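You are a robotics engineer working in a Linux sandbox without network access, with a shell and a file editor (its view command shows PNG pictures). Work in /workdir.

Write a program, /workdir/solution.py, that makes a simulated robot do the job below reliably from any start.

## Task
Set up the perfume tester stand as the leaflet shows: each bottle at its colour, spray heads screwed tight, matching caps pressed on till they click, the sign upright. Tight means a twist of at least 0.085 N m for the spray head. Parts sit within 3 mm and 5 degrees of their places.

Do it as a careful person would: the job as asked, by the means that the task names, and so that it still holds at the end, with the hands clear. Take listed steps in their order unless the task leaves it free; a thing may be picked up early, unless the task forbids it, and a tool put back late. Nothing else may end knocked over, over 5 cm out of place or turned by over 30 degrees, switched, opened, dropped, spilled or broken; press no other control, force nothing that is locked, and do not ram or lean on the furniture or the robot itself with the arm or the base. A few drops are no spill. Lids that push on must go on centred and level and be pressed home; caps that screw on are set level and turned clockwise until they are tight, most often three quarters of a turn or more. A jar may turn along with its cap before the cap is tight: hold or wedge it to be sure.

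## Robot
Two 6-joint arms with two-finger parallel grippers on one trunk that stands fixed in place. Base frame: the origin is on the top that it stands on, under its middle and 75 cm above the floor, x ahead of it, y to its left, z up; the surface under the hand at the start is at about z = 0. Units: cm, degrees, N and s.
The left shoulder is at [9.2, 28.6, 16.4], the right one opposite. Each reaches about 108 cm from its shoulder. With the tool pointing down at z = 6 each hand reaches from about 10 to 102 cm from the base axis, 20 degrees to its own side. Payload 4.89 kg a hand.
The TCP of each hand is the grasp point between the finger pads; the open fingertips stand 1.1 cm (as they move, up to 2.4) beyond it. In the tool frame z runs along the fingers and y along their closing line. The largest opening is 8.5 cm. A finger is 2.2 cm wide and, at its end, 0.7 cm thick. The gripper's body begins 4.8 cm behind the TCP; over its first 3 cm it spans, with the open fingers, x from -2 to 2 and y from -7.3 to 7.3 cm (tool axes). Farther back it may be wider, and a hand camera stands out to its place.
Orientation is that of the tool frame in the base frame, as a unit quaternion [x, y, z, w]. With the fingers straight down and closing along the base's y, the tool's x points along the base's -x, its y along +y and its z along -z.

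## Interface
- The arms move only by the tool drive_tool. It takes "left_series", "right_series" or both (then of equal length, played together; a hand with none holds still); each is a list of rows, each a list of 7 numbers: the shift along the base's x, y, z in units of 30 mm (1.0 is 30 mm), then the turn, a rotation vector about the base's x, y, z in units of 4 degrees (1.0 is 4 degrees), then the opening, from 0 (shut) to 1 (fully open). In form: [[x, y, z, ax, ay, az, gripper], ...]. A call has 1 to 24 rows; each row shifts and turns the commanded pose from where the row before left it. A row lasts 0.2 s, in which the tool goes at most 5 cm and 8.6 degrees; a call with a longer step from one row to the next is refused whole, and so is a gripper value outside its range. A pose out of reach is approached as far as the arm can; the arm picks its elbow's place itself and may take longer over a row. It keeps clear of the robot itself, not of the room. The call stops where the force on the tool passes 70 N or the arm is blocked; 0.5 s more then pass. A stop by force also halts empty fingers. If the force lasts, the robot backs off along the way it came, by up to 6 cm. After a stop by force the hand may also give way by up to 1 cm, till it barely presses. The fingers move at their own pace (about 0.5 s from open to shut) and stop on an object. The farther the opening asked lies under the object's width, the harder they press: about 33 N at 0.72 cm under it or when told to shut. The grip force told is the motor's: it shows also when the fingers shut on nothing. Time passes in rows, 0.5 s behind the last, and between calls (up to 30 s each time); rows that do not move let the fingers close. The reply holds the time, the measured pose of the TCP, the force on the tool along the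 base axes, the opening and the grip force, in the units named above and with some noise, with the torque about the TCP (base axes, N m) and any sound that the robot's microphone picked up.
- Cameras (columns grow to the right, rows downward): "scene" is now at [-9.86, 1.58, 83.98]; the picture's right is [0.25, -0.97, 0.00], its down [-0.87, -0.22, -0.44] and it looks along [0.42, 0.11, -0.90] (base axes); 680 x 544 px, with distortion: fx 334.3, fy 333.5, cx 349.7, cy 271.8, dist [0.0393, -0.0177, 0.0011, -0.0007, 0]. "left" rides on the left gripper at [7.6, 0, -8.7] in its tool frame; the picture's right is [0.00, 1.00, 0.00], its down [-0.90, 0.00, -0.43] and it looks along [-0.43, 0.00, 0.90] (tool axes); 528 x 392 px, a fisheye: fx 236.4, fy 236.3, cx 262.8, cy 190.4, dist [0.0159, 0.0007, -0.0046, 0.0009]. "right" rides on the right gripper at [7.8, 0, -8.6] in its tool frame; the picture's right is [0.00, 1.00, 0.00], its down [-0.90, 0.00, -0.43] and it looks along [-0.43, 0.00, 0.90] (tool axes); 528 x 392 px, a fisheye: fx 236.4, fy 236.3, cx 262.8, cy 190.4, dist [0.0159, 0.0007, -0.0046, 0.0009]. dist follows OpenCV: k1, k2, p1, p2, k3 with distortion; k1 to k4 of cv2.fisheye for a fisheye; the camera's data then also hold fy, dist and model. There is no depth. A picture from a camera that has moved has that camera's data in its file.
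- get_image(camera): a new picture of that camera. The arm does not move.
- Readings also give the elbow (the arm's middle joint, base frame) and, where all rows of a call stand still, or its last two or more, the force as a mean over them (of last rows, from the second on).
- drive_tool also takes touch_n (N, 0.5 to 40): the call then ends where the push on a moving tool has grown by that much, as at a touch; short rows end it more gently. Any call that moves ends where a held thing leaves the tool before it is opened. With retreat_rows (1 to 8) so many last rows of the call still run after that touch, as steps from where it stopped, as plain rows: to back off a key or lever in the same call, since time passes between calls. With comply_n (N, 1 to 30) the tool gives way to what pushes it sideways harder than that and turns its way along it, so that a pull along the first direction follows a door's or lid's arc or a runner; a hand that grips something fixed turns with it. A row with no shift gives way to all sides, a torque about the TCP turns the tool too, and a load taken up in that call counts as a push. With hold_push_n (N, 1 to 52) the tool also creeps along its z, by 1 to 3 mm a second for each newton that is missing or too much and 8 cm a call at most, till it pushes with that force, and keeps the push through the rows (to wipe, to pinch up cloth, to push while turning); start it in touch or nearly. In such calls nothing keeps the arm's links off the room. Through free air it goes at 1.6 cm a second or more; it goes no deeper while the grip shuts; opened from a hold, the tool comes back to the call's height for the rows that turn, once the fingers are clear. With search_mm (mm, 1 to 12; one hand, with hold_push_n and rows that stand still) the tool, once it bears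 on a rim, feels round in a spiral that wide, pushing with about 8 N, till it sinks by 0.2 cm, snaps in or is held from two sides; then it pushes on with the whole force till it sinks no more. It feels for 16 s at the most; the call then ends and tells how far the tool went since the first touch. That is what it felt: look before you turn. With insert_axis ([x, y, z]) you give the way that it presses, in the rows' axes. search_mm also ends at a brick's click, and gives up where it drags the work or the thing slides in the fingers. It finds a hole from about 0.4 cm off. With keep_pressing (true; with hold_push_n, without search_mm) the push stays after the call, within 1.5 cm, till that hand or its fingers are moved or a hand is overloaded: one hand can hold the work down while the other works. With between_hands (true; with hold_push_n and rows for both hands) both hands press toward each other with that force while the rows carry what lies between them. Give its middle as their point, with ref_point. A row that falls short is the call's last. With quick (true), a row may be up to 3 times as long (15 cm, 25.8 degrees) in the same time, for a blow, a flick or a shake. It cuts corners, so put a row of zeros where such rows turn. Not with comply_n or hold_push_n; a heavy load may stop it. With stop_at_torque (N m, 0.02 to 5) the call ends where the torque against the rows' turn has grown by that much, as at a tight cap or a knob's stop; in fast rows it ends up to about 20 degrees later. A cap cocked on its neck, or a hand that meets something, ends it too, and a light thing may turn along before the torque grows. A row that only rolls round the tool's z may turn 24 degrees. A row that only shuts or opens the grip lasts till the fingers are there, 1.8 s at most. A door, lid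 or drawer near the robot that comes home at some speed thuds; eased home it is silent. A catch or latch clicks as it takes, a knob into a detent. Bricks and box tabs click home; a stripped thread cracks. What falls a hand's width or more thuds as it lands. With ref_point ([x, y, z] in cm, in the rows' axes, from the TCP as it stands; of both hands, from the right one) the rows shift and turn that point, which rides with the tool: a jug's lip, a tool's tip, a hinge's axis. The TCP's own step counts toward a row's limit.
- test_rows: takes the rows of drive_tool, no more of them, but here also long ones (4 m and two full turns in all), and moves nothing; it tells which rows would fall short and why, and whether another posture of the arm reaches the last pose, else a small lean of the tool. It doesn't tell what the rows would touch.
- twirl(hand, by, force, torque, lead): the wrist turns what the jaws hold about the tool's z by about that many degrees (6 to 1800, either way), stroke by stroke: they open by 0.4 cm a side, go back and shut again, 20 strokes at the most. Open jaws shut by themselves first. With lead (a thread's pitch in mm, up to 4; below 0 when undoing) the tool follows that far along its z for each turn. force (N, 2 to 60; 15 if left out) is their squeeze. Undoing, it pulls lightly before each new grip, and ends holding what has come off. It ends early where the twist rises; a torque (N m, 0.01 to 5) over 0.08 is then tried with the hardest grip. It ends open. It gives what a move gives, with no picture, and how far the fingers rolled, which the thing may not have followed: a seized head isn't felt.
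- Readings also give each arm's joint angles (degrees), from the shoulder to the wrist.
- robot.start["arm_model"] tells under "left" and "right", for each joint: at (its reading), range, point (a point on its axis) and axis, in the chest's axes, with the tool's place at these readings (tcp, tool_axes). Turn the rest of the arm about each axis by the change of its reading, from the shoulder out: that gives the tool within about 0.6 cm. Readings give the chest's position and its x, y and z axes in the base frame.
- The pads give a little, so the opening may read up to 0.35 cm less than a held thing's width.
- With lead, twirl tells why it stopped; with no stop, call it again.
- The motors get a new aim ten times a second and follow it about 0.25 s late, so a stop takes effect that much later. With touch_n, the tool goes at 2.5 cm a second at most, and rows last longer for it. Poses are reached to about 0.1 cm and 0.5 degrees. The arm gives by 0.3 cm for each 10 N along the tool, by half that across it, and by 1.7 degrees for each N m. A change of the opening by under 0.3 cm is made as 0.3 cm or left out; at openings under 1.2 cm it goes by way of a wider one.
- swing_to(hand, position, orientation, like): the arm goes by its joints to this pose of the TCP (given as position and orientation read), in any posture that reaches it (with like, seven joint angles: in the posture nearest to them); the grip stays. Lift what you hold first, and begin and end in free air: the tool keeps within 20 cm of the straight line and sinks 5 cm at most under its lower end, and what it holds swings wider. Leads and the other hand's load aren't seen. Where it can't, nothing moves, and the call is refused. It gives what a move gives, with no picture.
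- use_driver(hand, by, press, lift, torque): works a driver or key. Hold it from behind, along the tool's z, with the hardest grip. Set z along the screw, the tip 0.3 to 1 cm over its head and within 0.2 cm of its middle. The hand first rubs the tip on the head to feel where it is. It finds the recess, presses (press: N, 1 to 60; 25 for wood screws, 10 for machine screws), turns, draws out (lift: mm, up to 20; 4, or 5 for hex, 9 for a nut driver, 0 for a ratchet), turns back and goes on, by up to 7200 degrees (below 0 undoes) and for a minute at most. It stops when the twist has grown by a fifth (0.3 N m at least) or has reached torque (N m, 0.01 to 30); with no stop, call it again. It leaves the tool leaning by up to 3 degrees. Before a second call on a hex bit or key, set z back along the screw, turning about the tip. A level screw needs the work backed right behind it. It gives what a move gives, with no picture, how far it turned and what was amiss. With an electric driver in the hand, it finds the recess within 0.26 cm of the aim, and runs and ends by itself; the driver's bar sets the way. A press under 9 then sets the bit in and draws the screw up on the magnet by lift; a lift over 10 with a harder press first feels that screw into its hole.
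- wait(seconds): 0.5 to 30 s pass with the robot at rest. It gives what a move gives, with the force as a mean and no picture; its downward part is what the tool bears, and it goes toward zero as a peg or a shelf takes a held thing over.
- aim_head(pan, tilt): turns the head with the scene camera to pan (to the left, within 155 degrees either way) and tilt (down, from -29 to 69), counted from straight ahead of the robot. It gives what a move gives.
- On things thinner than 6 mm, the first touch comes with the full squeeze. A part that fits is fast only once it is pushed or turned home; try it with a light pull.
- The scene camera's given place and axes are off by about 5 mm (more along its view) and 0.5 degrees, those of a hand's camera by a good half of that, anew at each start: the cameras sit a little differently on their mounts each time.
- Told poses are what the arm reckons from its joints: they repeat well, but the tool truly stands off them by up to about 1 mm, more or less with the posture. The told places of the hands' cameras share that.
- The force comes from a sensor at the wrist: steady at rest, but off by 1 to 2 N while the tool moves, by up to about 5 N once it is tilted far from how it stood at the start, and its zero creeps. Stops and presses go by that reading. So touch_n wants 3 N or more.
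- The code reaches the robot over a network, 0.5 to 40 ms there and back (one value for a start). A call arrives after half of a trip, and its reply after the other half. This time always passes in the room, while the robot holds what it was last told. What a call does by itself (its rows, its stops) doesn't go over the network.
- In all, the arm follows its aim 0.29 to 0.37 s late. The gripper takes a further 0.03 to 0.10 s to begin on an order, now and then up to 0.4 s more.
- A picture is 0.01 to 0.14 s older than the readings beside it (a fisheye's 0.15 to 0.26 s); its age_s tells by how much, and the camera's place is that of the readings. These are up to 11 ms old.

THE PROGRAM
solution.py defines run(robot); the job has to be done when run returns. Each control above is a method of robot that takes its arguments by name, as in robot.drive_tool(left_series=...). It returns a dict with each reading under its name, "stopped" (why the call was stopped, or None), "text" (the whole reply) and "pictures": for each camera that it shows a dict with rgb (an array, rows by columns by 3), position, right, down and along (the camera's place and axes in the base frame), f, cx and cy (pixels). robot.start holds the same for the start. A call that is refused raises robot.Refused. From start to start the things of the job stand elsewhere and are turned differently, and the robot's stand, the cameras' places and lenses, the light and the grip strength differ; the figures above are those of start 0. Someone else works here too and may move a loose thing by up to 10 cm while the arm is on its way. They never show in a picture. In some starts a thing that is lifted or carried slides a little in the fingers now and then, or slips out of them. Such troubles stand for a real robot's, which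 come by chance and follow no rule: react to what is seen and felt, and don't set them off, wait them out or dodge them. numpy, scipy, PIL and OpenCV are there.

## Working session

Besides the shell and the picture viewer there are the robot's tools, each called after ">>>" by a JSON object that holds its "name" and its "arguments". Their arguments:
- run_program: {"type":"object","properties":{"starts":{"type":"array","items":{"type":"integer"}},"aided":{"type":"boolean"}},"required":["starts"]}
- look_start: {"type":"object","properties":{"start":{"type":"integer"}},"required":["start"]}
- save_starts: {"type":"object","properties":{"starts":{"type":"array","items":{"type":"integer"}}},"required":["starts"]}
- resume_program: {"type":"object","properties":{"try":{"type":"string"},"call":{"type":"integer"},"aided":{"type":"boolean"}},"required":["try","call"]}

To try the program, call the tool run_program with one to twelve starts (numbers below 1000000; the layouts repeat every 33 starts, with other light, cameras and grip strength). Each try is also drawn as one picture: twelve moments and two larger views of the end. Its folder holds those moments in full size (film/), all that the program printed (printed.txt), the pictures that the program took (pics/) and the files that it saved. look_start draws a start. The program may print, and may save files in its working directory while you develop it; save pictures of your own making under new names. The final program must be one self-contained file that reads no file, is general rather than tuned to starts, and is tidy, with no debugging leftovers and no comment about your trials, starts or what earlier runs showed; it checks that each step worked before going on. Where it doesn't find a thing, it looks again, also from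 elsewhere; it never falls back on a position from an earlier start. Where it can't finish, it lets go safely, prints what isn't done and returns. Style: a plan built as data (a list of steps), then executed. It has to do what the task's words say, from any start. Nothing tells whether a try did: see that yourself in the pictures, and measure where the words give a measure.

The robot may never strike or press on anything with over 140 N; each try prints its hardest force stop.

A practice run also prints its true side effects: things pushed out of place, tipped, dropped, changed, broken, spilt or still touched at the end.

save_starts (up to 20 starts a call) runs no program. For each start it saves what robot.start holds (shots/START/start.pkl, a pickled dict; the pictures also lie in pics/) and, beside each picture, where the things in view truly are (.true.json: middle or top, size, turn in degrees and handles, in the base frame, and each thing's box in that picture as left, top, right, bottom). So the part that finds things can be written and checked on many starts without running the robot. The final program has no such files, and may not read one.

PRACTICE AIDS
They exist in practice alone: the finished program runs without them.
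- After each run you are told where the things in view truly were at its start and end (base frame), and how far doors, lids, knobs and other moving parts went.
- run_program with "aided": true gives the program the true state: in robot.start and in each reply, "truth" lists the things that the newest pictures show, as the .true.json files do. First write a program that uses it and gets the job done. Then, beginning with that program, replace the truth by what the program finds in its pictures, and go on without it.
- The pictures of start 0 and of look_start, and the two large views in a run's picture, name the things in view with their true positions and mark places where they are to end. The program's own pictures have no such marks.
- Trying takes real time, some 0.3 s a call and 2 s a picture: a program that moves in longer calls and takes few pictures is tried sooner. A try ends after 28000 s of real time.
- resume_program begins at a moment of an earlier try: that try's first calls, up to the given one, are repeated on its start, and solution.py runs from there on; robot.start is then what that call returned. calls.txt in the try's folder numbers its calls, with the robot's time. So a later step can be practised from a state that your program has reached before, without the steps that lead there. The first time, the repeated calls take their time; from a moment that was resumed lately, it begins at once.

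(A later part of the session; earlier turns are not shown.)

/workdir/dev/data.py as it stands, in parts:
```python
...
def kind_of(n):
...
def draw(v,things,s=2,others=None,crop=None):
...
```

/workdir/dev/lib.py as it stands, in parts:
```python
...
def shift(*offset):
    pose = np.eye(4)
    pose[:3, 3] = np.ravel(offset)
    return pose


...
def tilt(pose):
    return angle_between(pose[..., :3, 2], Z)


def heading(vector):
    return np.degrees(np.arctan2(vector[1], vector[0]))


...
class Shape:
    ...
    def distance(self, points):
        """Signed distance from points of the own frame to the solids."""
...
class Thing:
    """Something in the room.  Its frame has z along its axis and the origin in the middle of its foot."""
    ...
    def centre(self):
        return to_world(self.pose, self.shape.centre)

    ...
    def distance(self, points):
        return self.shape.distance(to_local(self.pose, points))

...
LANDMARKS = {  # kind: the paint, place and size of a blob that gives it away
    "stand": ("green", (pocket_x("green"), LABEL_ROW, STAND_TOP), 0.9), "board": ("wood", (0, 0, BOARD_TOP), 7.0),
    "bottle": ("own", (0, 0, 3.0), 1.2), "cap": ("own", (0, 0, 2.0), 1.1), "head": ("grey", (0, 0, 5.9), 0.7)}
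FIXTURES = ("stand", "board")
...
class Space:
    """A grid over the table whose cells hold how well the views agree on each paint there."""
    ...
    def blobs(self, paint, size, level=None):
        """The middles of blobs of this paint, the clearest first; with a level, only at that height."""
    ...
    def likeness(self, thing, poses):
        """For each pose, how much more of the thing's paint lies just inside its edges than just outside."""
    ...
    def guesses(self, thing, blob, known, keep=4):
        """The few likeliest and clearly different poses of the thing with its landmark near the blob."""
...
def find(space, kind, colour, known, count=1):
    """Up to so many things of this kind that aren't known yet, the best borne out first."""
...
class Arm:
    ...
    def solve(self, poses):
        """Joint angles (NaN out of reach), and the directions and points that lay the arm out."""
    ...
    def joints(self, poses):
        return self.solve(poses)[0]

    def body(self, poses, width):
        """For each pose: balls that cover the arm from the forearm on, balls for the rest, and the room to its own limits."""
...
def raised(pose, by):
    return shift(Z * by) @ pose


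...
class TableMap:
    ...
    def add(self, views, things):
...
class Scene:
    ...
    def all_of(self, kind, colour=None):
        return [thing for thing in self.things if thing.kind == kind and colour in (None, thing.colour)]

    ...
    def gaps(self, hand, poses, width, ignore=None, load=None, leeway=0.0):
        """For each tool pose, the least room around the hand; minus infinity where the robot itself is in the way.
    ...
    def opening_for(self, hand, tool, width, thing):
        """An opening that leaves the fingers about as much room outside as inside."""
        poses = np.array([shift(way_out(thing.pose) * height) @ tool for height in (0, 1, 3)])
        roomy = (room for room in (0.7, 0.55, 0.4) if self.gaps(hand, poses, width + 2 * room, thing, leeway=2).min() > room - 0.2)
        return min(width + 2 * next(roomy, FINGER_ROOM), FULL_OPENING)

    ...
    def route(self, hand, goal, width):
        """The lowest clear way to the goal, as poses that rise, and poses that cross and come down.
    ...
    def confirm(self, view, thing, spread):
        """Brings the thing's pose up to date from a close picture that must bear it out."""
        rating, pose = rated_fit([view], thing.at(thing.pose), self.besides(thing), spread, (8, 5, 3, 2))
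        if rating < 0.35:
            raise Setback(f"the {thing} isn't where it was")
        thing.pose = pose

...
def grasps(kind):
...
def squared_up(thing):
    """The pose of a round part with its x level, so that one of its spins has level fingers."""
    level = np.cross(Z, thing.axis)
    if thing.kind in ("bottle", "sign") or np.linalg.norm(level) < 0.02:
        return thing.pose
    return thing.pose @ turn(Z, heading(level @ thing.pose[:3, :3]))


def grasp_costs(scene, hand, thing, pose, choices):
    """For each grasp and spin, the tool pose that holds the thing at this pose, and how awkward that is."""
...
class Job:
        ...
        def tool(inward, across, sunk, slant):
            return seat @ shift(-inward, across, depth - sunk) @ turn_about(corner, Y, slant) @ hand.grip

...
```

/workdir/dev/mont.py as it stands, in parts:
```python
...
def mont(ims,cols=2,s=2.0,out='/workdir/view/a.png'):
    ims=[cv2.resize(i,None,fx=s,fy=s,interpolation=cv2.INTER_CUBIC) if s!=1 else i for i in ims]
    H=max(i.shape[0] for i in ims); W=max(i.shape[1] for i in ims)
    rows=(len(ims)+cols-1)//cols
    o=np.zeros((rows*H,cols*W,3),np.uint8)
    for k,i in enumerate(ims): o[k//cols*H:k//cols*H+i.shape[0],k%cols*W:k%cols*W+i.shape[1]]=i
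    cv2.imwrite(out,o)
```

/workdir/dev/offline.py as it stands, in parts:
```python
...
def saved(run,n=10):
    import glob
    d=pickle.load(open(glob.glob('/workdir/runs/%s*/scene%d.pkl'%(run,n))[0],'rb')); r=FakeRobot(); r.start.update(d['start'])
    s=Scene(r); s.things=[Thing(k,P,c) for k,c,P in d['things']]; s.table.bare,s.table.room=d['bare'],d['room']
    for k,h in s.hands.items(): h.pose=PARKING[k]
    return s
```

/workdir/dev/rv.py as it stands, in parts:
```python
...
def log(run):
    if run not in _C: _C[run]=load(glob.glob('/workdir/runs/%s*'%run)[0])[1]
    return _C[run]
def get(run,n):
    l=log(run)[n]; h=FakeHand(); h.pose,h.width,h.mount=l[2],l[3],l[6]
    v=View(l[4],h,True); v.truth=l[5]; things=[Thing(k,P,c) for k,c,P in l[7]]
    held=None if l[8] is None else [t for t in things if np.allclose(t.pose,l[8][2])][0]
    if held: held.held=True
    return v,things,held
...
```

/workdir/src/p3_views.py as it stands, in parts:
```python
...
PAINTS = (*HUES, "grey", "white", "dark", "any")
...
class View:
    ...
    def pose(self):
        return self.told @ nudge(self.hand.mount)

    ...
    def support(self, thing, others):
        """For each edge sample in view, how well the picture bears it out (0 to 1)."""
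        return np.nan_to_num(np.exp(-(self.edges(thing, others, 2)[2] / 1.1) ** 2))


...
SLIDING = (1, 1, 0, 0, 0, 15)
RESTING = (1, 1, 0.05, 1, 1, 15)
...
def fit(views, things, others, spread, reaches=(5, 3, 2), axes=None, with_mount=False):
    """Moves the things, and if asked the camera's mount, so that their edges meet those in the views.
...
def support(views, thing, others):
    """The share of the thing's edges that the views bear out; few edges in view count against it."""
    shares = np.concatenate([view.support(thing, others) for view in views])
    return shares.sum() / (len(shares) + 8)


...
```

```bash
cd /workdir; head -30 runs/024_start110/trace.txt | cut -c1-200; grep -l "leant" runs/02[2-4]*/trace.txt; cat dev/data.py | head -60; cat dev/mont.py
```

```text
## surveyed t67/w147 v 16 missing [('bottle', 'pink', 1), ('bottle', 'yellow', 1), ('bottle', 'blue', 1), ('bottle', 'green', 1), ('cap', 'pink', 1), ('cap', 'yellow', 1), ('cap', 'blue', 1), ('cap', 
## seat the pink bottle t67/w147
seat the pink bottle: the pink bottle is nowhere to be seen
## surveyed t125/w267 v 32 missing [('bottle', 'pink', 1), ('bottle', 'yellow', 1), ('bottle', 'blue', 1), ('bottle', 'green', 1), ('cap', 'pink', 1), ('cap', 'yellow', 1), ('cap', 'blue', 1), ('cap',
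## seat the pink bottle t125/w267
seat the pink bottle: the pink bottle is nowhere to be seen
## surveyed t181/w372 v 48 missing [('bottle', 'pink', 1), ('bottle', 'yellow', 1), ('bottle', 'blue', 1), ('bottle', 'green', 1), ('cap', 'pink', 1), ('cap', 'yellow', 1), ('cap', 'blue', 1), ('cap',
## seat the pink bottle t181/w372
seat the pink bottle: the pink bottle is nowhere to be seen
## surveyed t237/w478 v 64 missing [('bottle', 'pink', 1), ('bottle', 'yellow', 1), ('bottle', 'blue', 1), ('bottle', 'green', 1), ('cap', 'pink', 1), ('cap', 'yellow', 1), ('cap', 'blue', 1), ('cap',
## seat the pink bottle t237/w478
seat the pink bottle: the pink bottle is nowhere to be seen
## surveyed t293/w578 v 80 missing [('bottle', 'pink', 1), ('bottle', 'yellow', 1), ('bottle', 'blue', 1), ('bottle', 'green', 1), ('cap', 'pink', 1), ('cap', 'yellow', 1), ('cap', 'blue', 1), ('cap',
## seat the pink bottle t293/w578
seat the pink bottle: the pink bottle is nowhere to be seen
## surveyed t348/w683 v 96 missing [('bottle', 'pink', 1), ('bottle', 'yellow', 1), ('bottle', 'blue', 1), ('bottle', 'green', 1), ('cap', 'pink', 1), ('cap', 'yellow', 1), ('cap', 'blue', 1), ('cap',
## seat the pink bottle t348/w683
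seat the pink bottle: the pink bottle is nowhere to be seen
Not done: seat the pink bottle, seat the yellow bottle, seat the blue bottle, seat the green bottle, seat the pink spray head, tighten the pink spray head, seat the yellow spray head, tighten the yell
END t353/w687
runs/024_start113/trace.txt
runs/024_start145/trace.txt
runs/024_start163/trace.txt
import sys,pickle,glob,re; sys.path.insert(0,'/workdir/dev')
import numpy as np
from scipy.spatial.transform import Rotation as Rot
RUNS=sorted(glob.glob('/workdir/runs/010_*')+glob.glob('/workdir/runs/011_*'))
H={'bottle':7.6,'cap':3.8,'head':7.6,'sign':15,'stand':3.6}
def kind_of(n):
    if n=='tester stand': return 'stand',None
    if n=='scent sign': return 'sign',None
    if n=='spray head': return 'head',None
    if n=='tester parts board': return 'board',None
    if n=='tester stand leaflet': return 'leaflet',None
    if n.endswith('tester cap'): return 'cap',n.split()[0]
    if n.endswith(' tester'): return 'bottle',n.split()[0]
    return None,None
def true_pose(t):
    k,c=kind_of(t['name']); P=np.eye(4); ce=np.array(t['centre'],float)
    if k in H:
        P[:3,:3]=Rot.from_euler('ZX',[t['yaw'],t['tilt']],degrees=True).as_matrix(); P[:3,3]=ce-P[:3,2]*H[k]/2
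    else:
        P[:3,:3]=Rot.from_euler('Z',t['yaw']+90,degrees=True).as_matrix(); P[:3,3]=ce*[1,1,0]
    return P
def truths(lists):
    out={}
    for L in lists:
        for t in L or []:
            k,c=kind_of(t['name'])
            if k: out[(k,c,tuple(np.round(t['centre'],0)) if k=='head' else 0)]=(k,c,true_pose(t))
    return list(out.values())
def load(r): return pickle.load(open(r+'/log.pkl','rb'))
class FakeHand:
    def __init__(s): s.mount=np.zeros(6)
def views_of(L,hand=None):
    import lib
    hand=hand or FakeHand(); out=[]
    for l in L:
        hand.pose,hand.width=l[2],l[3]; out.append(lib.View(l[4],hand,False))
    return out
def draw(v,things,s=2,others=None,crop=None):
    import lib,cv2
    im=cv2.resize((v.rgb[:,:,::-1]*255).astype(np.uint8),None,fx=s,fy=s,interpolation=cv2.INTER_CUBIC)
    for t in things:
        loc,n,o=v.edges(t,others or things,2)
        for q,oo in zip(v.project(lib.to_world(t.pose,loc)),o):
            cv2.circle(im,tuple(int(x) for x in np.round((q+0.5)*s-0.5)),1,(0,0,0) if np.isnan(oo) else ((0,0,255) if abs(oo)<1 else (255,255,0)),-1)
    return im
import cv2,sys,numpy as np
def mont(ims,cols=2,s=2.0,out='/workdir/view/a.png'):
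    ims=[cv2.resize(i,None,fx=s,fy=s,interpolation=cv2.INTER_CUBIC) if s!=1 else i for i in ims]
    H=max(i.shape[0] for i in ims); W=max(i.shape[1] for i in ims)
    rows=(len(ims)+cols-1)//cols
    o=np.zeros((rows*H,cols*W,3),np.uint8)
    for k,i in enumerate(ims): o[k//cols*H:k//cols*H+i.shape[0],k%cols*W:k%cols*W+i.shape[1]]=i
    cv2.imwrite(out,o)
```

```bash
cd /workdir/dev; export OMP_NUM_THREADS=1; cat > tmp.py <<'EOF'
from rv import *
run='024_start110'
L=log(run); print(len(L))
V=[]
for n in range(7):
    v,T,_=get(run,n); v.close=False; V.append(v)
for v in V: v.hand=V[0].hand
tr={t['name']:t for v in V for t in v.truth}
print([ (k,t['centre'],t.get('turn')) for k,t in tr.items() if 'stand' in k or 'board' in k])
sp=Space(V,[],0.8,4)
known=[]
for kind in FIXTURES:
    paint,lm,size=LANDMARKS[kind]
    print(kind,sp.blobs(paint,size,lm[2])[:6])
    f=find(sp,kind,None,known); print([(t.centre,heading(t.pose[:3,0]),support(V,t,known)) for t in f]); known+=f
EOF
python tmp.py
```

```text
96
[('tester stand', [29.8, -13.9, 1.8], None), ('tester parts board', [30.5, 24.0, 2.9], None), ('tester stand leaflet', [55.9, 18.9, 13.3], None)]
stand [[ 21.22  20.29   3.6 ]
 [ 41.22 -17.31   3.6 ]
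 [ 38.82 -17.31   3.6 ]
 [ 49.22   1.09   3.6 ]
 [ 27.62  28.29   3.6 ]
 [ 50.02  18.69   3.6 ]]
[(array([ 29.93, -13.73,   1.8 ]), np.float64(4.748827110989815), np.float64(0.6911663937475445))]
board [[ 34.02  17.89   1.2 ]
 [ 47.62  65.09   1.2 ]
 [ 33.22 -38.11   1.2 ]]
[]
```

```bash
cd /workdir/dev; export OMP_NUM_THREADS=1; cat > tmp.py <<'EOF'
from rv import *
run='024_start110'
V=[]
for n in range(7):
    v,T,_=get(run,n); v.close=False; V.append(v)
for v in V: v.hand=V[0].hand
b=Thing('board',shift(30.5,24,0)); print(support(V,b,[]))
fit(V,[b],[],SLIDING,(8,5,4)); print(b.centre,support(V,b,[]))
sp=Space(V,[],0.8,4)
for g in sp.guesses(Thing('board',None,None),np.array([34.02,17.89,1.2]),[]):
    print(g.centre,heading(g.pose[:3,0]),sp.likeness(g,g.pose[None])); fit(V,[g],[],SLIDING,(8,5,4)); print('  ',g.centre,heading(g.pose[:3,0]),support(V,g,[]))
print(sp.likeness(b,b.pose[None]))
ims=[]
for v in V[1:3]:
    ims.append(draw(v,[b],1)); ims.append(np.dstack([v.paints[PAINTS.index('wood')],v.paints[PAINTS.index('cloth')],v.paints[PAINTS.index('yellow')]]).__mul__(255).astype(np.uint8))
mont(ims,2,1)
EOF
python tmp.py
```

```text
0.5737223567893905
[30.53 24.05  2.9 ] 0.575252604745436
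[30.72 18.72  2.9 ] 0.14264851671225923 [0.96]
   [30.53 19.16  2.9 ] -0.03025482543598998 0.3360073995961415
[30.66 23.91  2.9 ] 179.98406454456335 [1.22]
   [30.51 23.99  2.9 ] -179.62944479630437 0.2779220503124071
[28.16 14.02  2.9 ] -89.96770841018323 [0.92]
   [28.61 14.03  2.9 ] -87.36988704499481 0.08856644923998085
[27.95 21.94  2.9 ] 89.48041565125376 [0.93]
   [28.24 22.04  2.9 ] 91.31475166766894 0.18199666418713367
[1.11]
```

View /workdir/view/a.png

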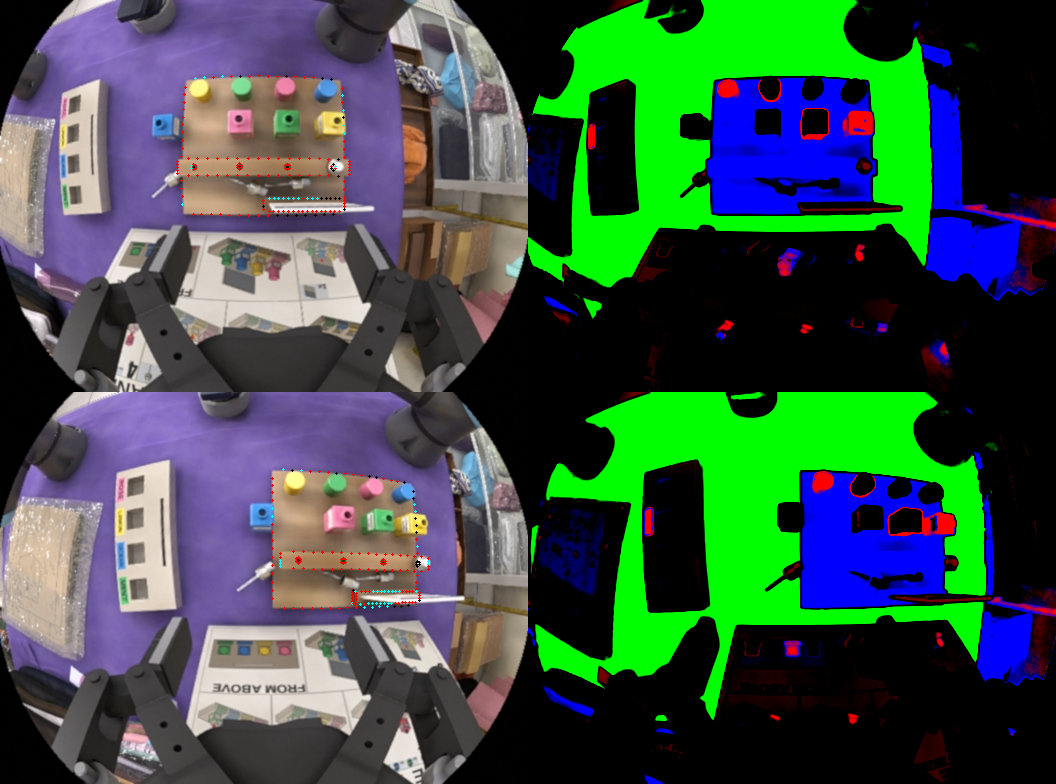

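```bash
cd /workdir; grep -n -B6 -A6 "leant" runs/024_start145/trace.txt | cut -c1-260 | head -60; grep -c leant runs/024_start1{13,63}/trace.txt; grep -n leant runs/024_start1{13,63}/trace.txt | cut -c1-250 | head; grep -n "leant" runs/024_start145/calls.txt | head -3; ls runs/024_start145
```

```text
78-   . 591.3 {'touch_n': 4} z4.41 F [0.4, -0.2, 1.4] row 6 (left): touch was asked; the commanded pose now lies o
79-  let go spray head(16.02,-1.01,1.31|90)
80-   v33 spray head d [-0.18  0.28  0.  ] 0.1 s0.73 err [-0.18  0.08 -0.02]
81-  take left spray head(15.82,-0.72,1.18|90) lean 30/60 w2.4 o3.2 g[1.7 0.  6.3]
82-   v34 grip spray head d [-0.    0.07 -0.02] [ 0.  -0.1  0.2] s0.52 err [-0.11  0.06 -0.12]
83-   v34 stand d [ 0.04 -0.01  0.  ] 0.1 s0.84 err [-0.09  0.11  0.  ]
84:   . 632.5 {'touch_n': 5} z10.49 F [-0.7, -2.2, -0.8] the left forearm leant on something, up to 53 N hardest press of base, trunk or arm so far: 53 N
85:   . 633.6 {'touch_n': 5} z10.65 F [-0.8, -2.0, -0.8] the left forearm leant on something, up to 101 N hardest press of base, trunk or arm so far: 100 N row 3 (left): the arm was blocked (forearm on something outs
86:   . 635.1 {'hold_push_n': 5, 'search_mm': 3} z10.75 F [-1.0, -2.1, -1.2] the left forearm leant on something, up to 80 N hardest press of base, trunk or arm so far: 100 N row 3 (left): the arm was blocked (forearm on something outs
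87:   . 635.9 {} z10.75 F [-1.1, -1.8, -1.1] the left forearm leant on something, up to 20 N hardest press of base, trunk or arm so far: 100 N
88:   . 637.9 {} z16.55 F [-0.5, -2.1, -1.3] the left forearm leant on something, up to 19 N hardest press of base, trunk or arm so far: 100 N
89-   v35 grip spray head d [-0.02  0.03 -0.05] [ 0.  -0.1  0.2] s0.60 err [-0.06  0.09 -0.14]
90-   v35 stand d [0.03 0.01 0.  ] 0.0 s0.81 err [-0.06  0.12  0.  ]
91-   . 639.1 {} z16.75 F [-0.4, -2.0, -1.3] hardest press of base, trunk or arm so far: 100 N
92:   . 644.3 {'touch_n': 5} z10.26 F [-1.0, -2.1, -1.0] the left forearm leant on something, up to 33 N hardest press of base, trunk or arm so far: 100 N
93:   . 645.5 {'touch_n': 5} z10.40 F [-0.7, -2.3, -1.0] the left forearm leant on something, up to 80 N hardest press of base, trunk or arm so far: 100 N row 3 (left): the arm was blocked (forearm on something outs
94:   . 647.4 {'hold_push_n': 5, 'search_mm': 3} z10.55 F [-0.9, -1.6, -1.1] the left went: [0.05, -0.03, 0.12] the left forearm leant on something, up to 83 N hardest press of base, trunk or arm so far: 100 N row 3 (left): the arm was blocked (forearm on some
95:   . 648.2 {} z10.56 F [-1.0, -1.6, -0.9] the left forearm leant on something, up to 20 N hardest press of base, trunk or arm so far: 100 N
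96:   . 650.5 {} z16.54 F [-0.8, -2.5, -1.5] the left forearm leant on something, up to 19 N hardest press of base, trunk or arm so far: 100 N
97-   v36 grip spray head d [-0.01  0.01 -0.03] [ 0.  -0.1  0.2] s0.62 err [-0.08  0.16 -0.14]
98-   v36 stand d [0.02 0.   0.  ] 0.1 s0.82 err [-0.04  0.13  0.  ]
99-   . 651.6 {} z16.62 F [-0.3, -2.1, -1.2] hardest press of base, trunk or arm so far: 100 N
100-   v37 grip spray head d [ 0.01 -0.02  0.03] [ 0.  -0.1  0. ] s0.64 err [-0.06  0.11 -0.15]
101-   v37 stand d [-0.   -0.02  0.  ] 0.0 s0.84 err [-0.05  0.11  0.  ]
102-   . 652.8 {} z16.73 F [-0.3, -2.2, -1.6] hardest press of base, trunk or arm so far: 100 N
103:   . 658.1 {'touch_n': 5} z10.57 F [-0.6, -1.9, -1.0] the left forearm leant on something, up to 56 N hardest press of base, trunk or arm so far: 100 N
104:   . 659.3 {'touch_n': 5} z10.67 F [-0.7, -1.9, -1.1] the left forearm leant on something, up to 133 N hardest press of base, trunk or arm so far: 132 N row 3 (left): the arm was blocked (forearm on something outs
105:   . 660.8 {'hold_push_n': 5, 'search_mm': 3} z10.74 F [-1.2, -1.0, -1.4] the left forearm leant on something, up to 82 N hardest press of base, trunk or arm so far: 132 N row 3 (left): the arm was blocked (forearm on something outs
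106:   . 661.6 {} z10.74 F [-1.7, -0.9, 0.0] the left forearm leant on something, up to 17 N hardest press of base, trunk or arm so far: 132 N
107:   . 663.7 {} z16.65 F [-0.8, -2.5, -1.3] the left forearm leant on something, up to 16 N hardest press of base, trunk or arm so far: 132 N
108-seat the green spray head: the spray head won't go into its place
109-   . 664.7 {} z19.65 F [-0.3, -2.1, -1.3] hardest press of base, trunk or arm so far: 132 N
110-   . 668.8 {} z30.43 F [0.0, -0.5, 0.5] hardest press of base, trunk or arm so far: 132 N
111-   . 670.9 {} z30.51 F [0.1, 0.4, 0.5] hardest press of base, trunk or arm so far: 132 N
112-   . 673.0 {} z30.56 F [-0.2, 0.1, 0.3] hardest press of base, trunk or arm so far: 132 N
113-   . 675.4 {} z30.47 F [0.1, 0.1, 0.5] hardest press of base, trunk or arm so far: 132 N
--
142-   . 736.5 {} z8.05 F [0.3, -0.4, -0.9] hardest press of base, trunk or arm so far: 132 N
143-   . 738.0 {} z19.77 F [-0.3, -0.9, -1.0] hardest press of base, trunk or arm so far: 132 N
144-   . 743.0 {} z16.67 F [-0.1, -2.2, -0.9] hardest press of base, trunk or arm so far: 132 N
145-   v54 grip spray head d [-0.02  0.06 -0.05] [0.  0.2 0.1] s0.49 err [0.01 0.22 0.06]
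146-   v54 stand d [0.12 0.1  0.  ] 0.1 s0.82 err [-0.02  0.15  0.  ]
147-   . 744.2 {} z16.66 F [-0.5, -2.3, -0.9] hardest press of base, trunk or arm so far: 132 N
148:   . 749.4 {'touch_n': 5} z10.48 F [-0.2, -2.3, -1.1] the left forearm leant on something, up to 22 N hardest press of base, trunk or arm so far: 132 N
149:   . 750.6 {'touch_n': 5} z10.32 F [-1.4, -1.8, -0.8] the left forearm leant on something, up to 78 N hardest press of base, trunk or arm so far: 132 N row 3 (left): the arm was blocked (forearm on something outs
150:   . 752.2 {'hold_push_n': 5, 'search_mm': 3} z10.39 F [-1.3, -1.7, -1.5] the left forearm leant on something, up to 81 N hardest press of base, trunk or arm so far: 132 N row 3 (left): the arm was blocked (forearm on something outs
151:   . 753.0 {} z10.40 F [-0.9, -1.8, -1.2] the left forearm leant on something, up to 19 N hardest press of base, trunk or arm so far: 132 N
152:   . 755.3 {} z16.46 F [-0.4, -2.2, -1.4] the left forearm leant on something, up to 17 N hardest press of base, trunk or arm so far: 132 N
153-   v55 grip spray head d [-0.    0.05  0.03] [ 0.  -0.   0.1] s0.56 err [-0.    0.2   0.03]
154-   v55 stand d [-0.07 -0.03  0.  ] 0.0 s0.84 err [-0.09  0.12  0.  ]
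155-   . 756.4 {} z16.75 F [-0.3, -2.2, -1.5] hardest press of base, trunk or arm so far: 132 N
156-   v56 grip spray head d [-0.01  0.    0.01] [0. 0. 0.] s0.63 err [-0.02  0.18  0.  ]
157-   v56 stand d [0.03 0.   0.  ] 0.0 s0.85 err [-0.06  0.12  0.  ]
158-   . 757.6 {} z16.75 F [-0.2, -2.5, -1.5] hardest press of base, trunk or arm so far: 132 N
159:   . 762.8 {'touch_n': 5} z10.35 F [-0.7, -2.3, -1.0] the left forearm leant on something, up to 25 N hardest press of base, trunk or arm so far: 132 N
160:   . 764.0 {'touch_n': 5} z10.53 F [-1.1, -2.1, -0.8] the left forearm leant on something, up to 109 N hardest press of base, trunk or arm so far: 132 N row 3 (left): the arm was blocked (forearm on something outs
161:   . 766.6 {'hold_push_n': 5, 'search_mm': 3} z10.54 F [-2.0, -0.5, -1.4] the left forearm leant on something, up to 105 N hardest press of base, trunk or arm so far: 132 N row 3 (left): the arm was blocked (forearm on something outs
162:   . 767.4 {} z10.55 F [-1.8, -0.4, -1.2] the left forearm leant on something, up to 24 N hardest press of base, trunk or arm so far: 132 N
163:   . 769.7 {} z16.60 F [-0.6, -1.7, -1.3] the left forearm leant on something, up to 24 N hardest press of base, trunk or arm so far: 132 N
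164-   v57 grip spray head d [-0.    0.02  0.03] [-0.  -0.2 -0. ] s0.56 err [-0.07  0.16  0.03]
runs/024_start113/trace.txt:19
runs/024_start163/trace.txt:3
runs/024_start113/trace.txt:67:   . 541.0 {} z16.59 F [9.5, 3.6, 3.8] the right upper arm leant on something, up to 45 N hardest press of base, trunk or arm so far: 41 N
runs/024_start113/trace.txt:68:   . 542.1 {'touch_n': 4} z16.35 F [4.9, 1.4, -5.1] the right upper arm leant on something, up to 12 N hardest press of base, trunk or arm so far: 41 N row 3 (right): touch was asked; the commanded pose now lies 
runs/024_start113/trace.txt:69:   . 552.2 {} z9.68 F [-0.2, 0.0, -0.2] the right upper arm leant on something, up to 11 N hardest press of base, trunk or arm so far: 41 N
runs/024_start113/trace.txt:71:   . 554.8 {} z10.14 F [0.0, 0.3, 0.0] the right upper arm leant on something, up to 11 N hardest press of base, trunk or arm so far: 41 N
runs/024_start113/trace.txt:72:   . 557.9 {'touch_n': 6} z5.05 F [-0.5, -0.1, 0.4] the right upper arm leant on something, up to 10 N hardest press of base, trunk or arm so far: 41 N
runs/024_start113/trace.txt:74:   . 558.9 {} z5.10 F [0.0, -0.2, 2.0] the right upper arm leant on something, up to 10 N hardest press of base, trunk or arm so far: 41 N
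runs/024_start113/trace.txt:75:   . 561.0 {} z10.03 F [-0.3, 0.5, -0.3] the right upper arm leant on something, up to 10 N hardest press of base, trunk or arm so far: 41 N
runs/024_start113/trace.txt:76:   . 562.2 {} z14.67 F [-0.5, 0.3, -0.6] the right upper arm leant on something, up to 10 N hardest press of base, trunk or arm so far: 41 N
runs/024_start113/trace.txt:77:   . 567.5 {} z14.64 F [-0.3, 0.6, -0.2] the right upper arm leant on something, up to 10 N hardest press of base, trunk or arm so far: 41 N
runs/024_start113/trace.txt:78:   . 570.8 {} z6.23 F [-0.2, 0.2, 0.5] the right upper arm leant on something, up to 11 N hardest press of base, trunk or arm so far: 41 N
calls.txt
film
film.png
log.pkl
pics
printed.txt
scene10.pkl
scene106.pkl
scene114.pkl
scene148.pkl
scene45.pkl
scene53.pkl
scene66.pkl
scene74.pkl
scene85.pkl
scene93.pkl
solution.py
trace.txt
```

```bash
cd /workdir; grep -n -A8 -B4 "v26 " runs/024_start108/trace.txt | cut -c1-260 | head -40; head -5 runs/024_start108/calls.txt | cut -c1-300
```

```text
56-  let go spray head(31.25,-11.36,7.20|0)
57-   . 403.8 twirl z10.37 F [0.4, -0.1, -0.2] fingers rolled: 360.0 strokes: 3
58-   . 438.9 twirl z10.06 F [-0.4, 0.2, -0.8] fingers rolled: 318.0 strokes: 5 stopped: the twist at the wrist rose to the torque asked for
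59-## seat the blue spray head t441/w911
60:   v26 spray head d [-0.01 -0.02  0.  ] 0.5 s0.67 err [ 0.03 -0.13 -0.02]
61-   . 471.3 {} z17.21 F [1.0, 0.0, 0.0] row 6 (left): the force on the tool passed its limit at 76 N
62-seat the blue spray head: the left hand was stopped: stopped in row 6 (left hand): the force on the tool passed its limit at 76 N (the readings are from after the stop); the commanded pose is now the measured one
63-## surveyed t494/w1005 v 34 missing [] sign 1 seated 6
64-## seat the blue spray head t494/w1005
65-   v34 spray head d [-0.08  0.04 -0.  ] 0.6 s0.71 err [ 0.   -0.16 -0.03]
66-  take left spray head(38.50,25.24,1.97|90) lean 7/90 w1.7 o2.5 g[-1.   3.1  5.3]
67-   v35 grip spray head d [0.04 0.   0.06] [ 0.  -0.  -0.1] s0.46 err [ 0.12 -0.09 -0.03]
68-   . 534.9 {'touch_n': 4} z4.32 F [0.1, -0.6, 0.9] row 7 (left): touch was asked; the commanded pose now lies o
1 1.1 s drive_tool
2 6.3 s drive_tool
3 9.0 s drive_tool
4 10.1 s drive_tool
5 12.3 s drive_tool
```

```bash
cd /workdir/dev; export OMP_NUM_THREADS=1; cat > tmp.py <<'EOF'
from offline import *
from rv import get,log
run='024_start145'
s=saved(run,45); h=s.hands['left']
v,T,held=get(run,35)
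P=v.hand.pose.copy(); print(P.round(2)); P[2,3]=10.5
j,inward,elbow,fork,wrist=h.arm.solve(P[None]); print(j,elbow,fork,wrist,fork-h.arm.offset*inward)
near,links,spare=h.arm.body(P[None],2.4)
B=near[0,-19:]; print(np.column_stack([B,s.table.distance(B[:,:3])-B[:,3]]+[t.distance(B[:,:3])-B[:,3] for t in s.all_of('sign')]))
print([t for l in log(run)[:10] for t in l[5] if 'leaflet' in t['name']][0])
print({t['name']:(t['centre'],t.get('size')) for l in log(run)[:10] for t in l[5] if not kind_of(t['name'])[0]})
EOF
python tmp.py; sed -n 85p ../runs/024_start145/trace.txt; grep -n "63[0-9]\.[0-9] s" ../runs/024_start145/calls.txt; ls ../runs/024_start145/film
```

```text
[[-0.21 -0.92 -0.32 37.81]
 [-0.45  0.38 -0.81 -9.87]
 [ 0.87 -0.02 -0.5  16.55]
 [ 0.    0.    0.    1.  ]]
[[ 24.09  25.31 122.01 151.55  30.02  93.25]] [[22.59 34.57 54.84]] [[36.45 13.7  21.84]] [[45.55  9.63 22.58]] [[41.91 25.93 21.84]]
[[42.32 26.85 21.84  4.5   6.86  2.09]
 [40.85 23.56 21.84  4.5   8.26  1.86]
 [39.38 20.27 21.84  4.5   9.65  3.25]
 [37.91 16.99 21.84  4.5  11.05  5.73]
 [36.45 13.7  21.84  4.5  12.44  8.71]
 [34.62 14.52 21.69  4.5  14.13  8.5 ]
 [37.36 13.3  21.92  4.5  11.6   8.93]
 [40.09 12.08 22.14  4.5   9.08  9.95]
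 [42.82 10.85 22.36  4.5   6.55 11.42]
 [45.55  9.63 22.58  4.5   4.03 13.29]
 [45.55  9.63 22.58  4.5   4.03 13.29]
 [46.19 11.24 23.58  4.5   3.74 12.58]
 [29.03 31.69 43.84  4.3  26.65 25.71]
 [31.18 30.73 40.17  4.3  23.45 21.53]
 [33.33 29.77 36.51  4.3  20.25 17.39]
 [35.47 28.81 32.84  4.3  17.05 13.3 ]
 [37.62 27.85 29.17  4.3  13.85  9.31]
 [39.77 26.89 25.51  4.3  10.65  5.48]
 [41.91 25.93 21.84  4.3   7.45  2.14]]
{'name': 'tester stand leaflet', 'centre': [56.0, 15.8, 13.3], 'size': [42.0, 19.3, 26.5], 'yaw': -89.0, 'tilt': 0, 'foot_top_z': [0.0, 26.5]}
{'perfume spray bottle': ([62.9, -20.7, 2.9], [6.8, 5.8, 23.2]), 'perfume bottle trigger': ([66.2, -13.8, 2.9], None), 'bagged beige trousers': ([35.2, -47.3, 2.9], [27.8, 30.3, 2.2]), 'folded sarong': ([35.3, -47.4, 0.9], [28.1, 30.1, 1.8]), 'open laundry bag': ([36.5, -47.7, 2.1], None)}
   . 633.6 {'touch_n': 5} z10.65 F [-0.8, -2.0, -0.8] the left forearm leant on something, up to 101 N hardest press of base, trunk or arm so far: 100 N row 3 (left): the arm was blocked (forearm on something outs
211:211 632.5 s drive_tool
212:212 633.6 s drive_tool
213:213 635.1 s drive_tool
214:214 635.9 s drive_tool
215:215 637.9 s drive_tool
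216:216 637.9 s get_image
217:217 639.1 s drive_tool
00_0s.png
01_41s.png
02_105s.png
03_139s.png
04_200s.png
05_326s.png
06_481s.png
07_693s.png
08_962s.png
09_1140s.png
10_1341s.png
11_1559s.png
```

```bash
cd /workdir/dev; export OMP_NUM_THREADS=1; cat > tmp.py <<'EOF'
from offline import *
from rv import get,log
from mont import *
run='024_start145'
for n,l in enumerate(log(run)[:60]):
    for t in l[5]:
        if 'sign' in t['name'] or 'leaflet' in t['name']:
            k=(t['name'],tuple(t['centre']),t['tilt'])
            if k not in globals().setdefault('seen',set()): seen.add(k); print(n,k)
print([(t.centre,tilt(t.pose)) for t in get(run,35)[1] if t.kind=='sign'])
import glob
ims=[cv2.imread(f) for f in sorted(glob.glob('/workdir/runs/024_start145/film/*'))[7:11]]; print(ims[0].shape)
mont(ims,2,0.9)
EOF
python tmp.py; grep -m1 "blocked" ../runs/024_start145/printed.txt | cut -c1-400
```

```text
0 ('scent sign', (40.5, 31.0, 8.3), 4)
0 ('tester stand leaflet', (56.0, 15.8, 13.3), 0)
35 ('scent sign', (40.4, 31.0, 8.3), 6)
[(array([40.47, 31.05,  8.22]), np.float64(3.7010118747760536))]
(400, 640, 3)
```

View /workdir/view/a.png

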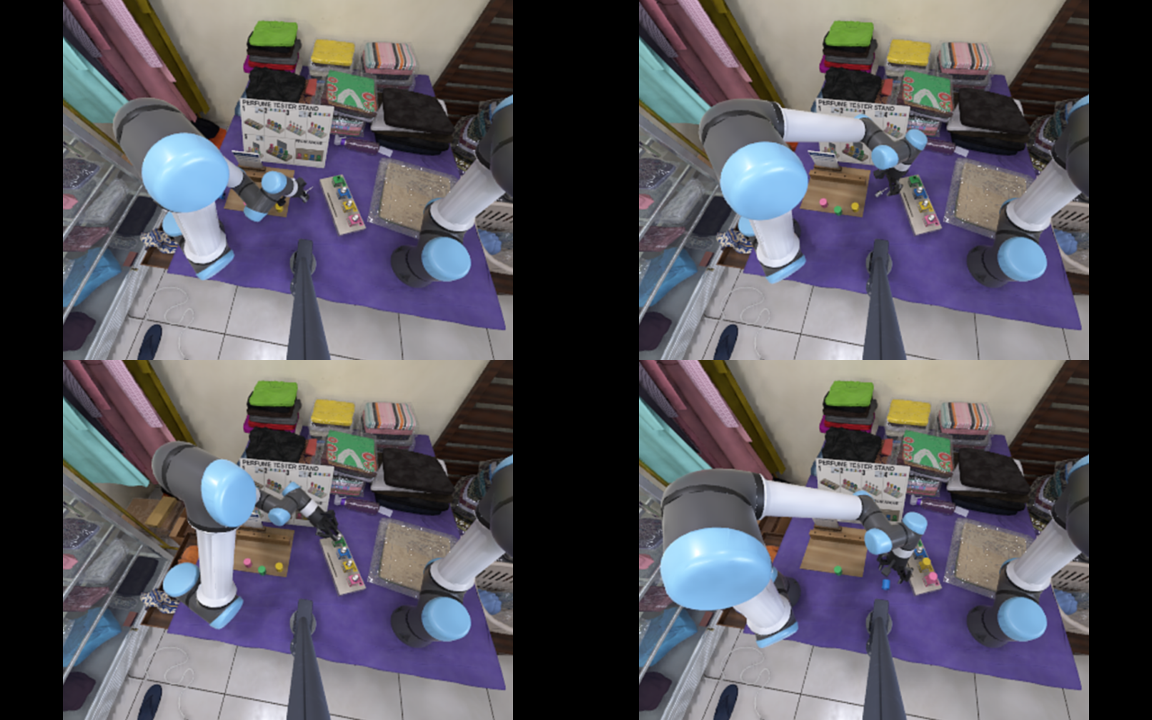

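```bash
cd /workdir/dev; export OMP_NUM_THREADS=1; awk '$2>440 && $2<478' ../runs/024_start108/calls.txt; cat > tmp.py <<'EOF'
from offline import *
from rv import get,log
run='024_start108'
seen=set()
for n,l in enumerate(log(run)[:60]):
    for t in l[5]:
        if 'sign' in t['name'] or 'leaflet' in t['name']:
            k=(t['name'],tuple(t['centre']),t['tilt'])
            if k not in seen: seen.add(k); print(n,k)
s=saved(run,10); v,T,_=get(run,26); s.things=T; h=s.hands['left']; h.pose=v.hand.pose; h.calibrated=True
print(h.pose, h.arm.joints(h.pose[None]))
print([(t.centre,tilt(t.pose)) for t in T if t.kind=='sign'])
head=min((t for t in T if t.kind=='head'),key=lambda t:np.linalg.norm(t.centre-[38.5,25.2,2]))
tools,costs=grasp_costs(s,h,head,squared_up(head),grasps('head'))
costs+=np.array([g.cost for g in grasps('head')])[:,None]
for k in np.argsort(costs,axis=None)[:3]:
    i=np.unravel_index(k,costs.shape); g=grasps('head')[i[0]]; tool=tools[i]; op=s.opening_for(h,tool,g.width,head)
    r=s.route(h,raised(tool,5),op); print(costs[i],g.pose[:3,3],180-tilt(tool),op,tool[:3,3],tool[:3,0])
    if r is not None:
        for part in r: print(np.column_stack([part[:,:3,3],s.gaps(h,part,op),s.gaps(h,part,8.5)]))
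    break
EOF
python tmp.py
```

```text
146 440.8 s drive_tool
147 458.9 s drive_tool
148 464.2 s drive_tool
149 468.2 s drive_tool
150 468.3 s get_image
151 469.7 s drive_tool
152 471.3 s drive_tool
153 472.4 s drive_tool
154 477.6 s drive_tool
0 ('scent sign', (40.5, 31.0, 8.3), 4)
0 ('tester stand leaflet', (55.2, 20.6, 13.3), 0)
27 ('scent sign', (41.6, 30.9, 8.3), 6)
[[ 0.94  0.    0.34 35.  ]
 [ 0.   -1.    0.   34.24]
 [ 0.34  0.   -0.94 12.68]
 [ 0.    0.    0.    1.  ]] [[-16.75 -39.82 155.46 135.02  84.3  164.23]]
[(array([40.64, 30.86,  8.24]), np.float64(3.7104414340162384))]
inf [-0.49  0.    3.48] 89.99999999191918 2.96 [39.09 24.93  1.98] [-0.93 -0.35  0.  ]
```

```bash
cd /workdir/dev; export OMP_NUM_THREADS=1; sed -n 52,60p ../runs/024_start108/trace.txt | cut -c1-200; diff <(head -1824 ../runs/024_start108/solution.py) lib.py | head -20; cat >> tmp.py <<'EOF'
print([(str(t),t.centre,round(tilt(t.pose))) for t in T if t.kind=='head'])
for hd in [t for t in T if t.kind=='head' and t.centre[1]>10]:
    tools,costs=grasp_costs(s,h,hd,squared_up(hd),grasps('head')); i=np.unravel_index(costs.argmin(),costs.shape); print(hd.centre,costs.min(),tools[i][:3],grasps('head')[i[0]].pose[:3,3])
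EOF
python tmp.py | tail -12
```

```text
  let go spray head(31.25,-11.28,7.32|0)
## tighten the yellow spray head t374/w776
   v25 stand d [-0.01 -0.09  0.  ] 0.0 s0.87 err [ 0.06 -0.06  0.  ]
  take left spray head(31.27,-11.37,7.20|0) lean 0/0 w2.4 o3.6 g[-0.1  0.   7.3]
  let go spray head(31.25,-11.36,7.20|0)
   . 403.8 twirl z10.37 F [0.4, -0.1, -0.2] fingers rolled: 360.0 strokes: 3
   . 438.9 twirl z10.06 F [-0.4, 0.2, -0.8] fingers rolled: 318.0 strokes: 5 stopped: the twist at the wrist rose to the torque asked for
## seat the blue spray head t441/w911
   v26 spray head d [-0.01 -0.02  0.  ] 0.5 s0.67 err [ 0.03 -0.13 -0.02]
 [ 0.   -1.    0.   34.24]
 [ 0.34  0.   -0.94 12.68]
 [ 0.    0.    0.    1.  ]] [[-16.75 -39.82 155.46 135.02  84.3  164.23]]
[(array([40.64, 30.86,  8.24]), np.float64(3.7104414340162384))]
inf [-0.49  0.    3.48] 89.99999999191918 2.96 [39.09 24.93  1.98] [-0.93 -0.35  0.  ]
[('spray head', array([ 31.27, -11.37,   6.6 ]), 0), ('spray head', array([38.57, 25.2 ,  1.98]), 90), ('spray head', array([37.94, 35.8 ,  1.98]), 90), ('spray head', array([37.39, -9.49,  6.6 ]), 0)]
[38.57 25.2   1.98] inf [[-0.93 -0.   -0.35 39.09]
 [-0.35  0.    0.93 24.93]
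 [ 0.    1.   -0.    1.98]] [-0.49  0.    3.48]
[37.94 35.8   1.98] 1.7137809879478325 [[ 0.97 -0.04  0.26 38.  ]
 [-0.04 -1.   -0.01 34.29]
 [ 0.26  0.   -0.97  5.2 ]] [0.95 3.08 5.3 ]
```

```bash
cd /workdir/dev; export OMP_NUM_THREADS=1; cat > tmp.py <<'EOF'
from offline import *
from rv import get,log
run='024_start108'
s=saved(run,10); v,T,_=get(run,26); s.things=T; h=s.hands['left']; h.pose=v.hand.pose; h.calibrated=True
head=min((t for t in T if t.kind=='head'),key=lambda t:np.linalg.norm(t.centre-[38,35.8,2]))
s.confirm(v,head,RESTING)
tools,costs=grasp_costs(s,h,head,squared_up(head),grasps('head'))
costs+=np.array([g.cost for g in grasps('head')])[:,None]
for k in np.argsort(costs,axis=None)[:3]:
    i=np.unravel_index(k,costs.shape); g=grasps('head')[i[0]]; tool=tools[i]; op=s.opening_for(h,tool,g.width,head)
    r=s.route(h,raised(tool,5),op); print(costs[i],g.pose[:3,3],180-tilt(tool),op,tool[:3,3],tool[:3,0])
    if r is not None:
        for part in r: print(np.column_stack([part[:,:3,3],part[:,:3,0],s.gaps(h,part,op),s.gaps(h,part,8.5)]))
    break
from mont import *
mont([cv2.cvtColor((v.rgb*255).astype(np.uint8),cv2.COLOR_RGB2BGR)],1,1.5)
EOF
python tmp.py; ls ../runs/024_start108/pics | sed -n 28,34p
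```

```text
2.6583196218150977 [0.95 3.08 5.3 ] 15.000002181805286 3.06 [38.   34.27  5.2 ] [ 0.97 -0.03  0.26]
[[35.   34.24 15.94  0.94  0.    0.34  3.14  3.44]
 [35.   34.24 19.2   0.94  0.    0.34  3.46  4.42]]
[[38.   34.27 19.2   0.97 -0.03  0.26  1.5   2.72]
 [38.   34.27 19.2   0.97 -0.03  0.26  1.5   2.72]
 [38.   34.27 16.2   0.97 -0.03  0.26  0.24  0.66]
 [38.   34.27 13.2   0.97 -0.03  0.26  0.43  0.86]
 [38.   34.27 10.2   0.97 -0.03  0.26  0.63  1.05]]
041_left.png
050_left.json
050_left.png
059_left.json
059_left.png
068_left.json
068_left.png
```

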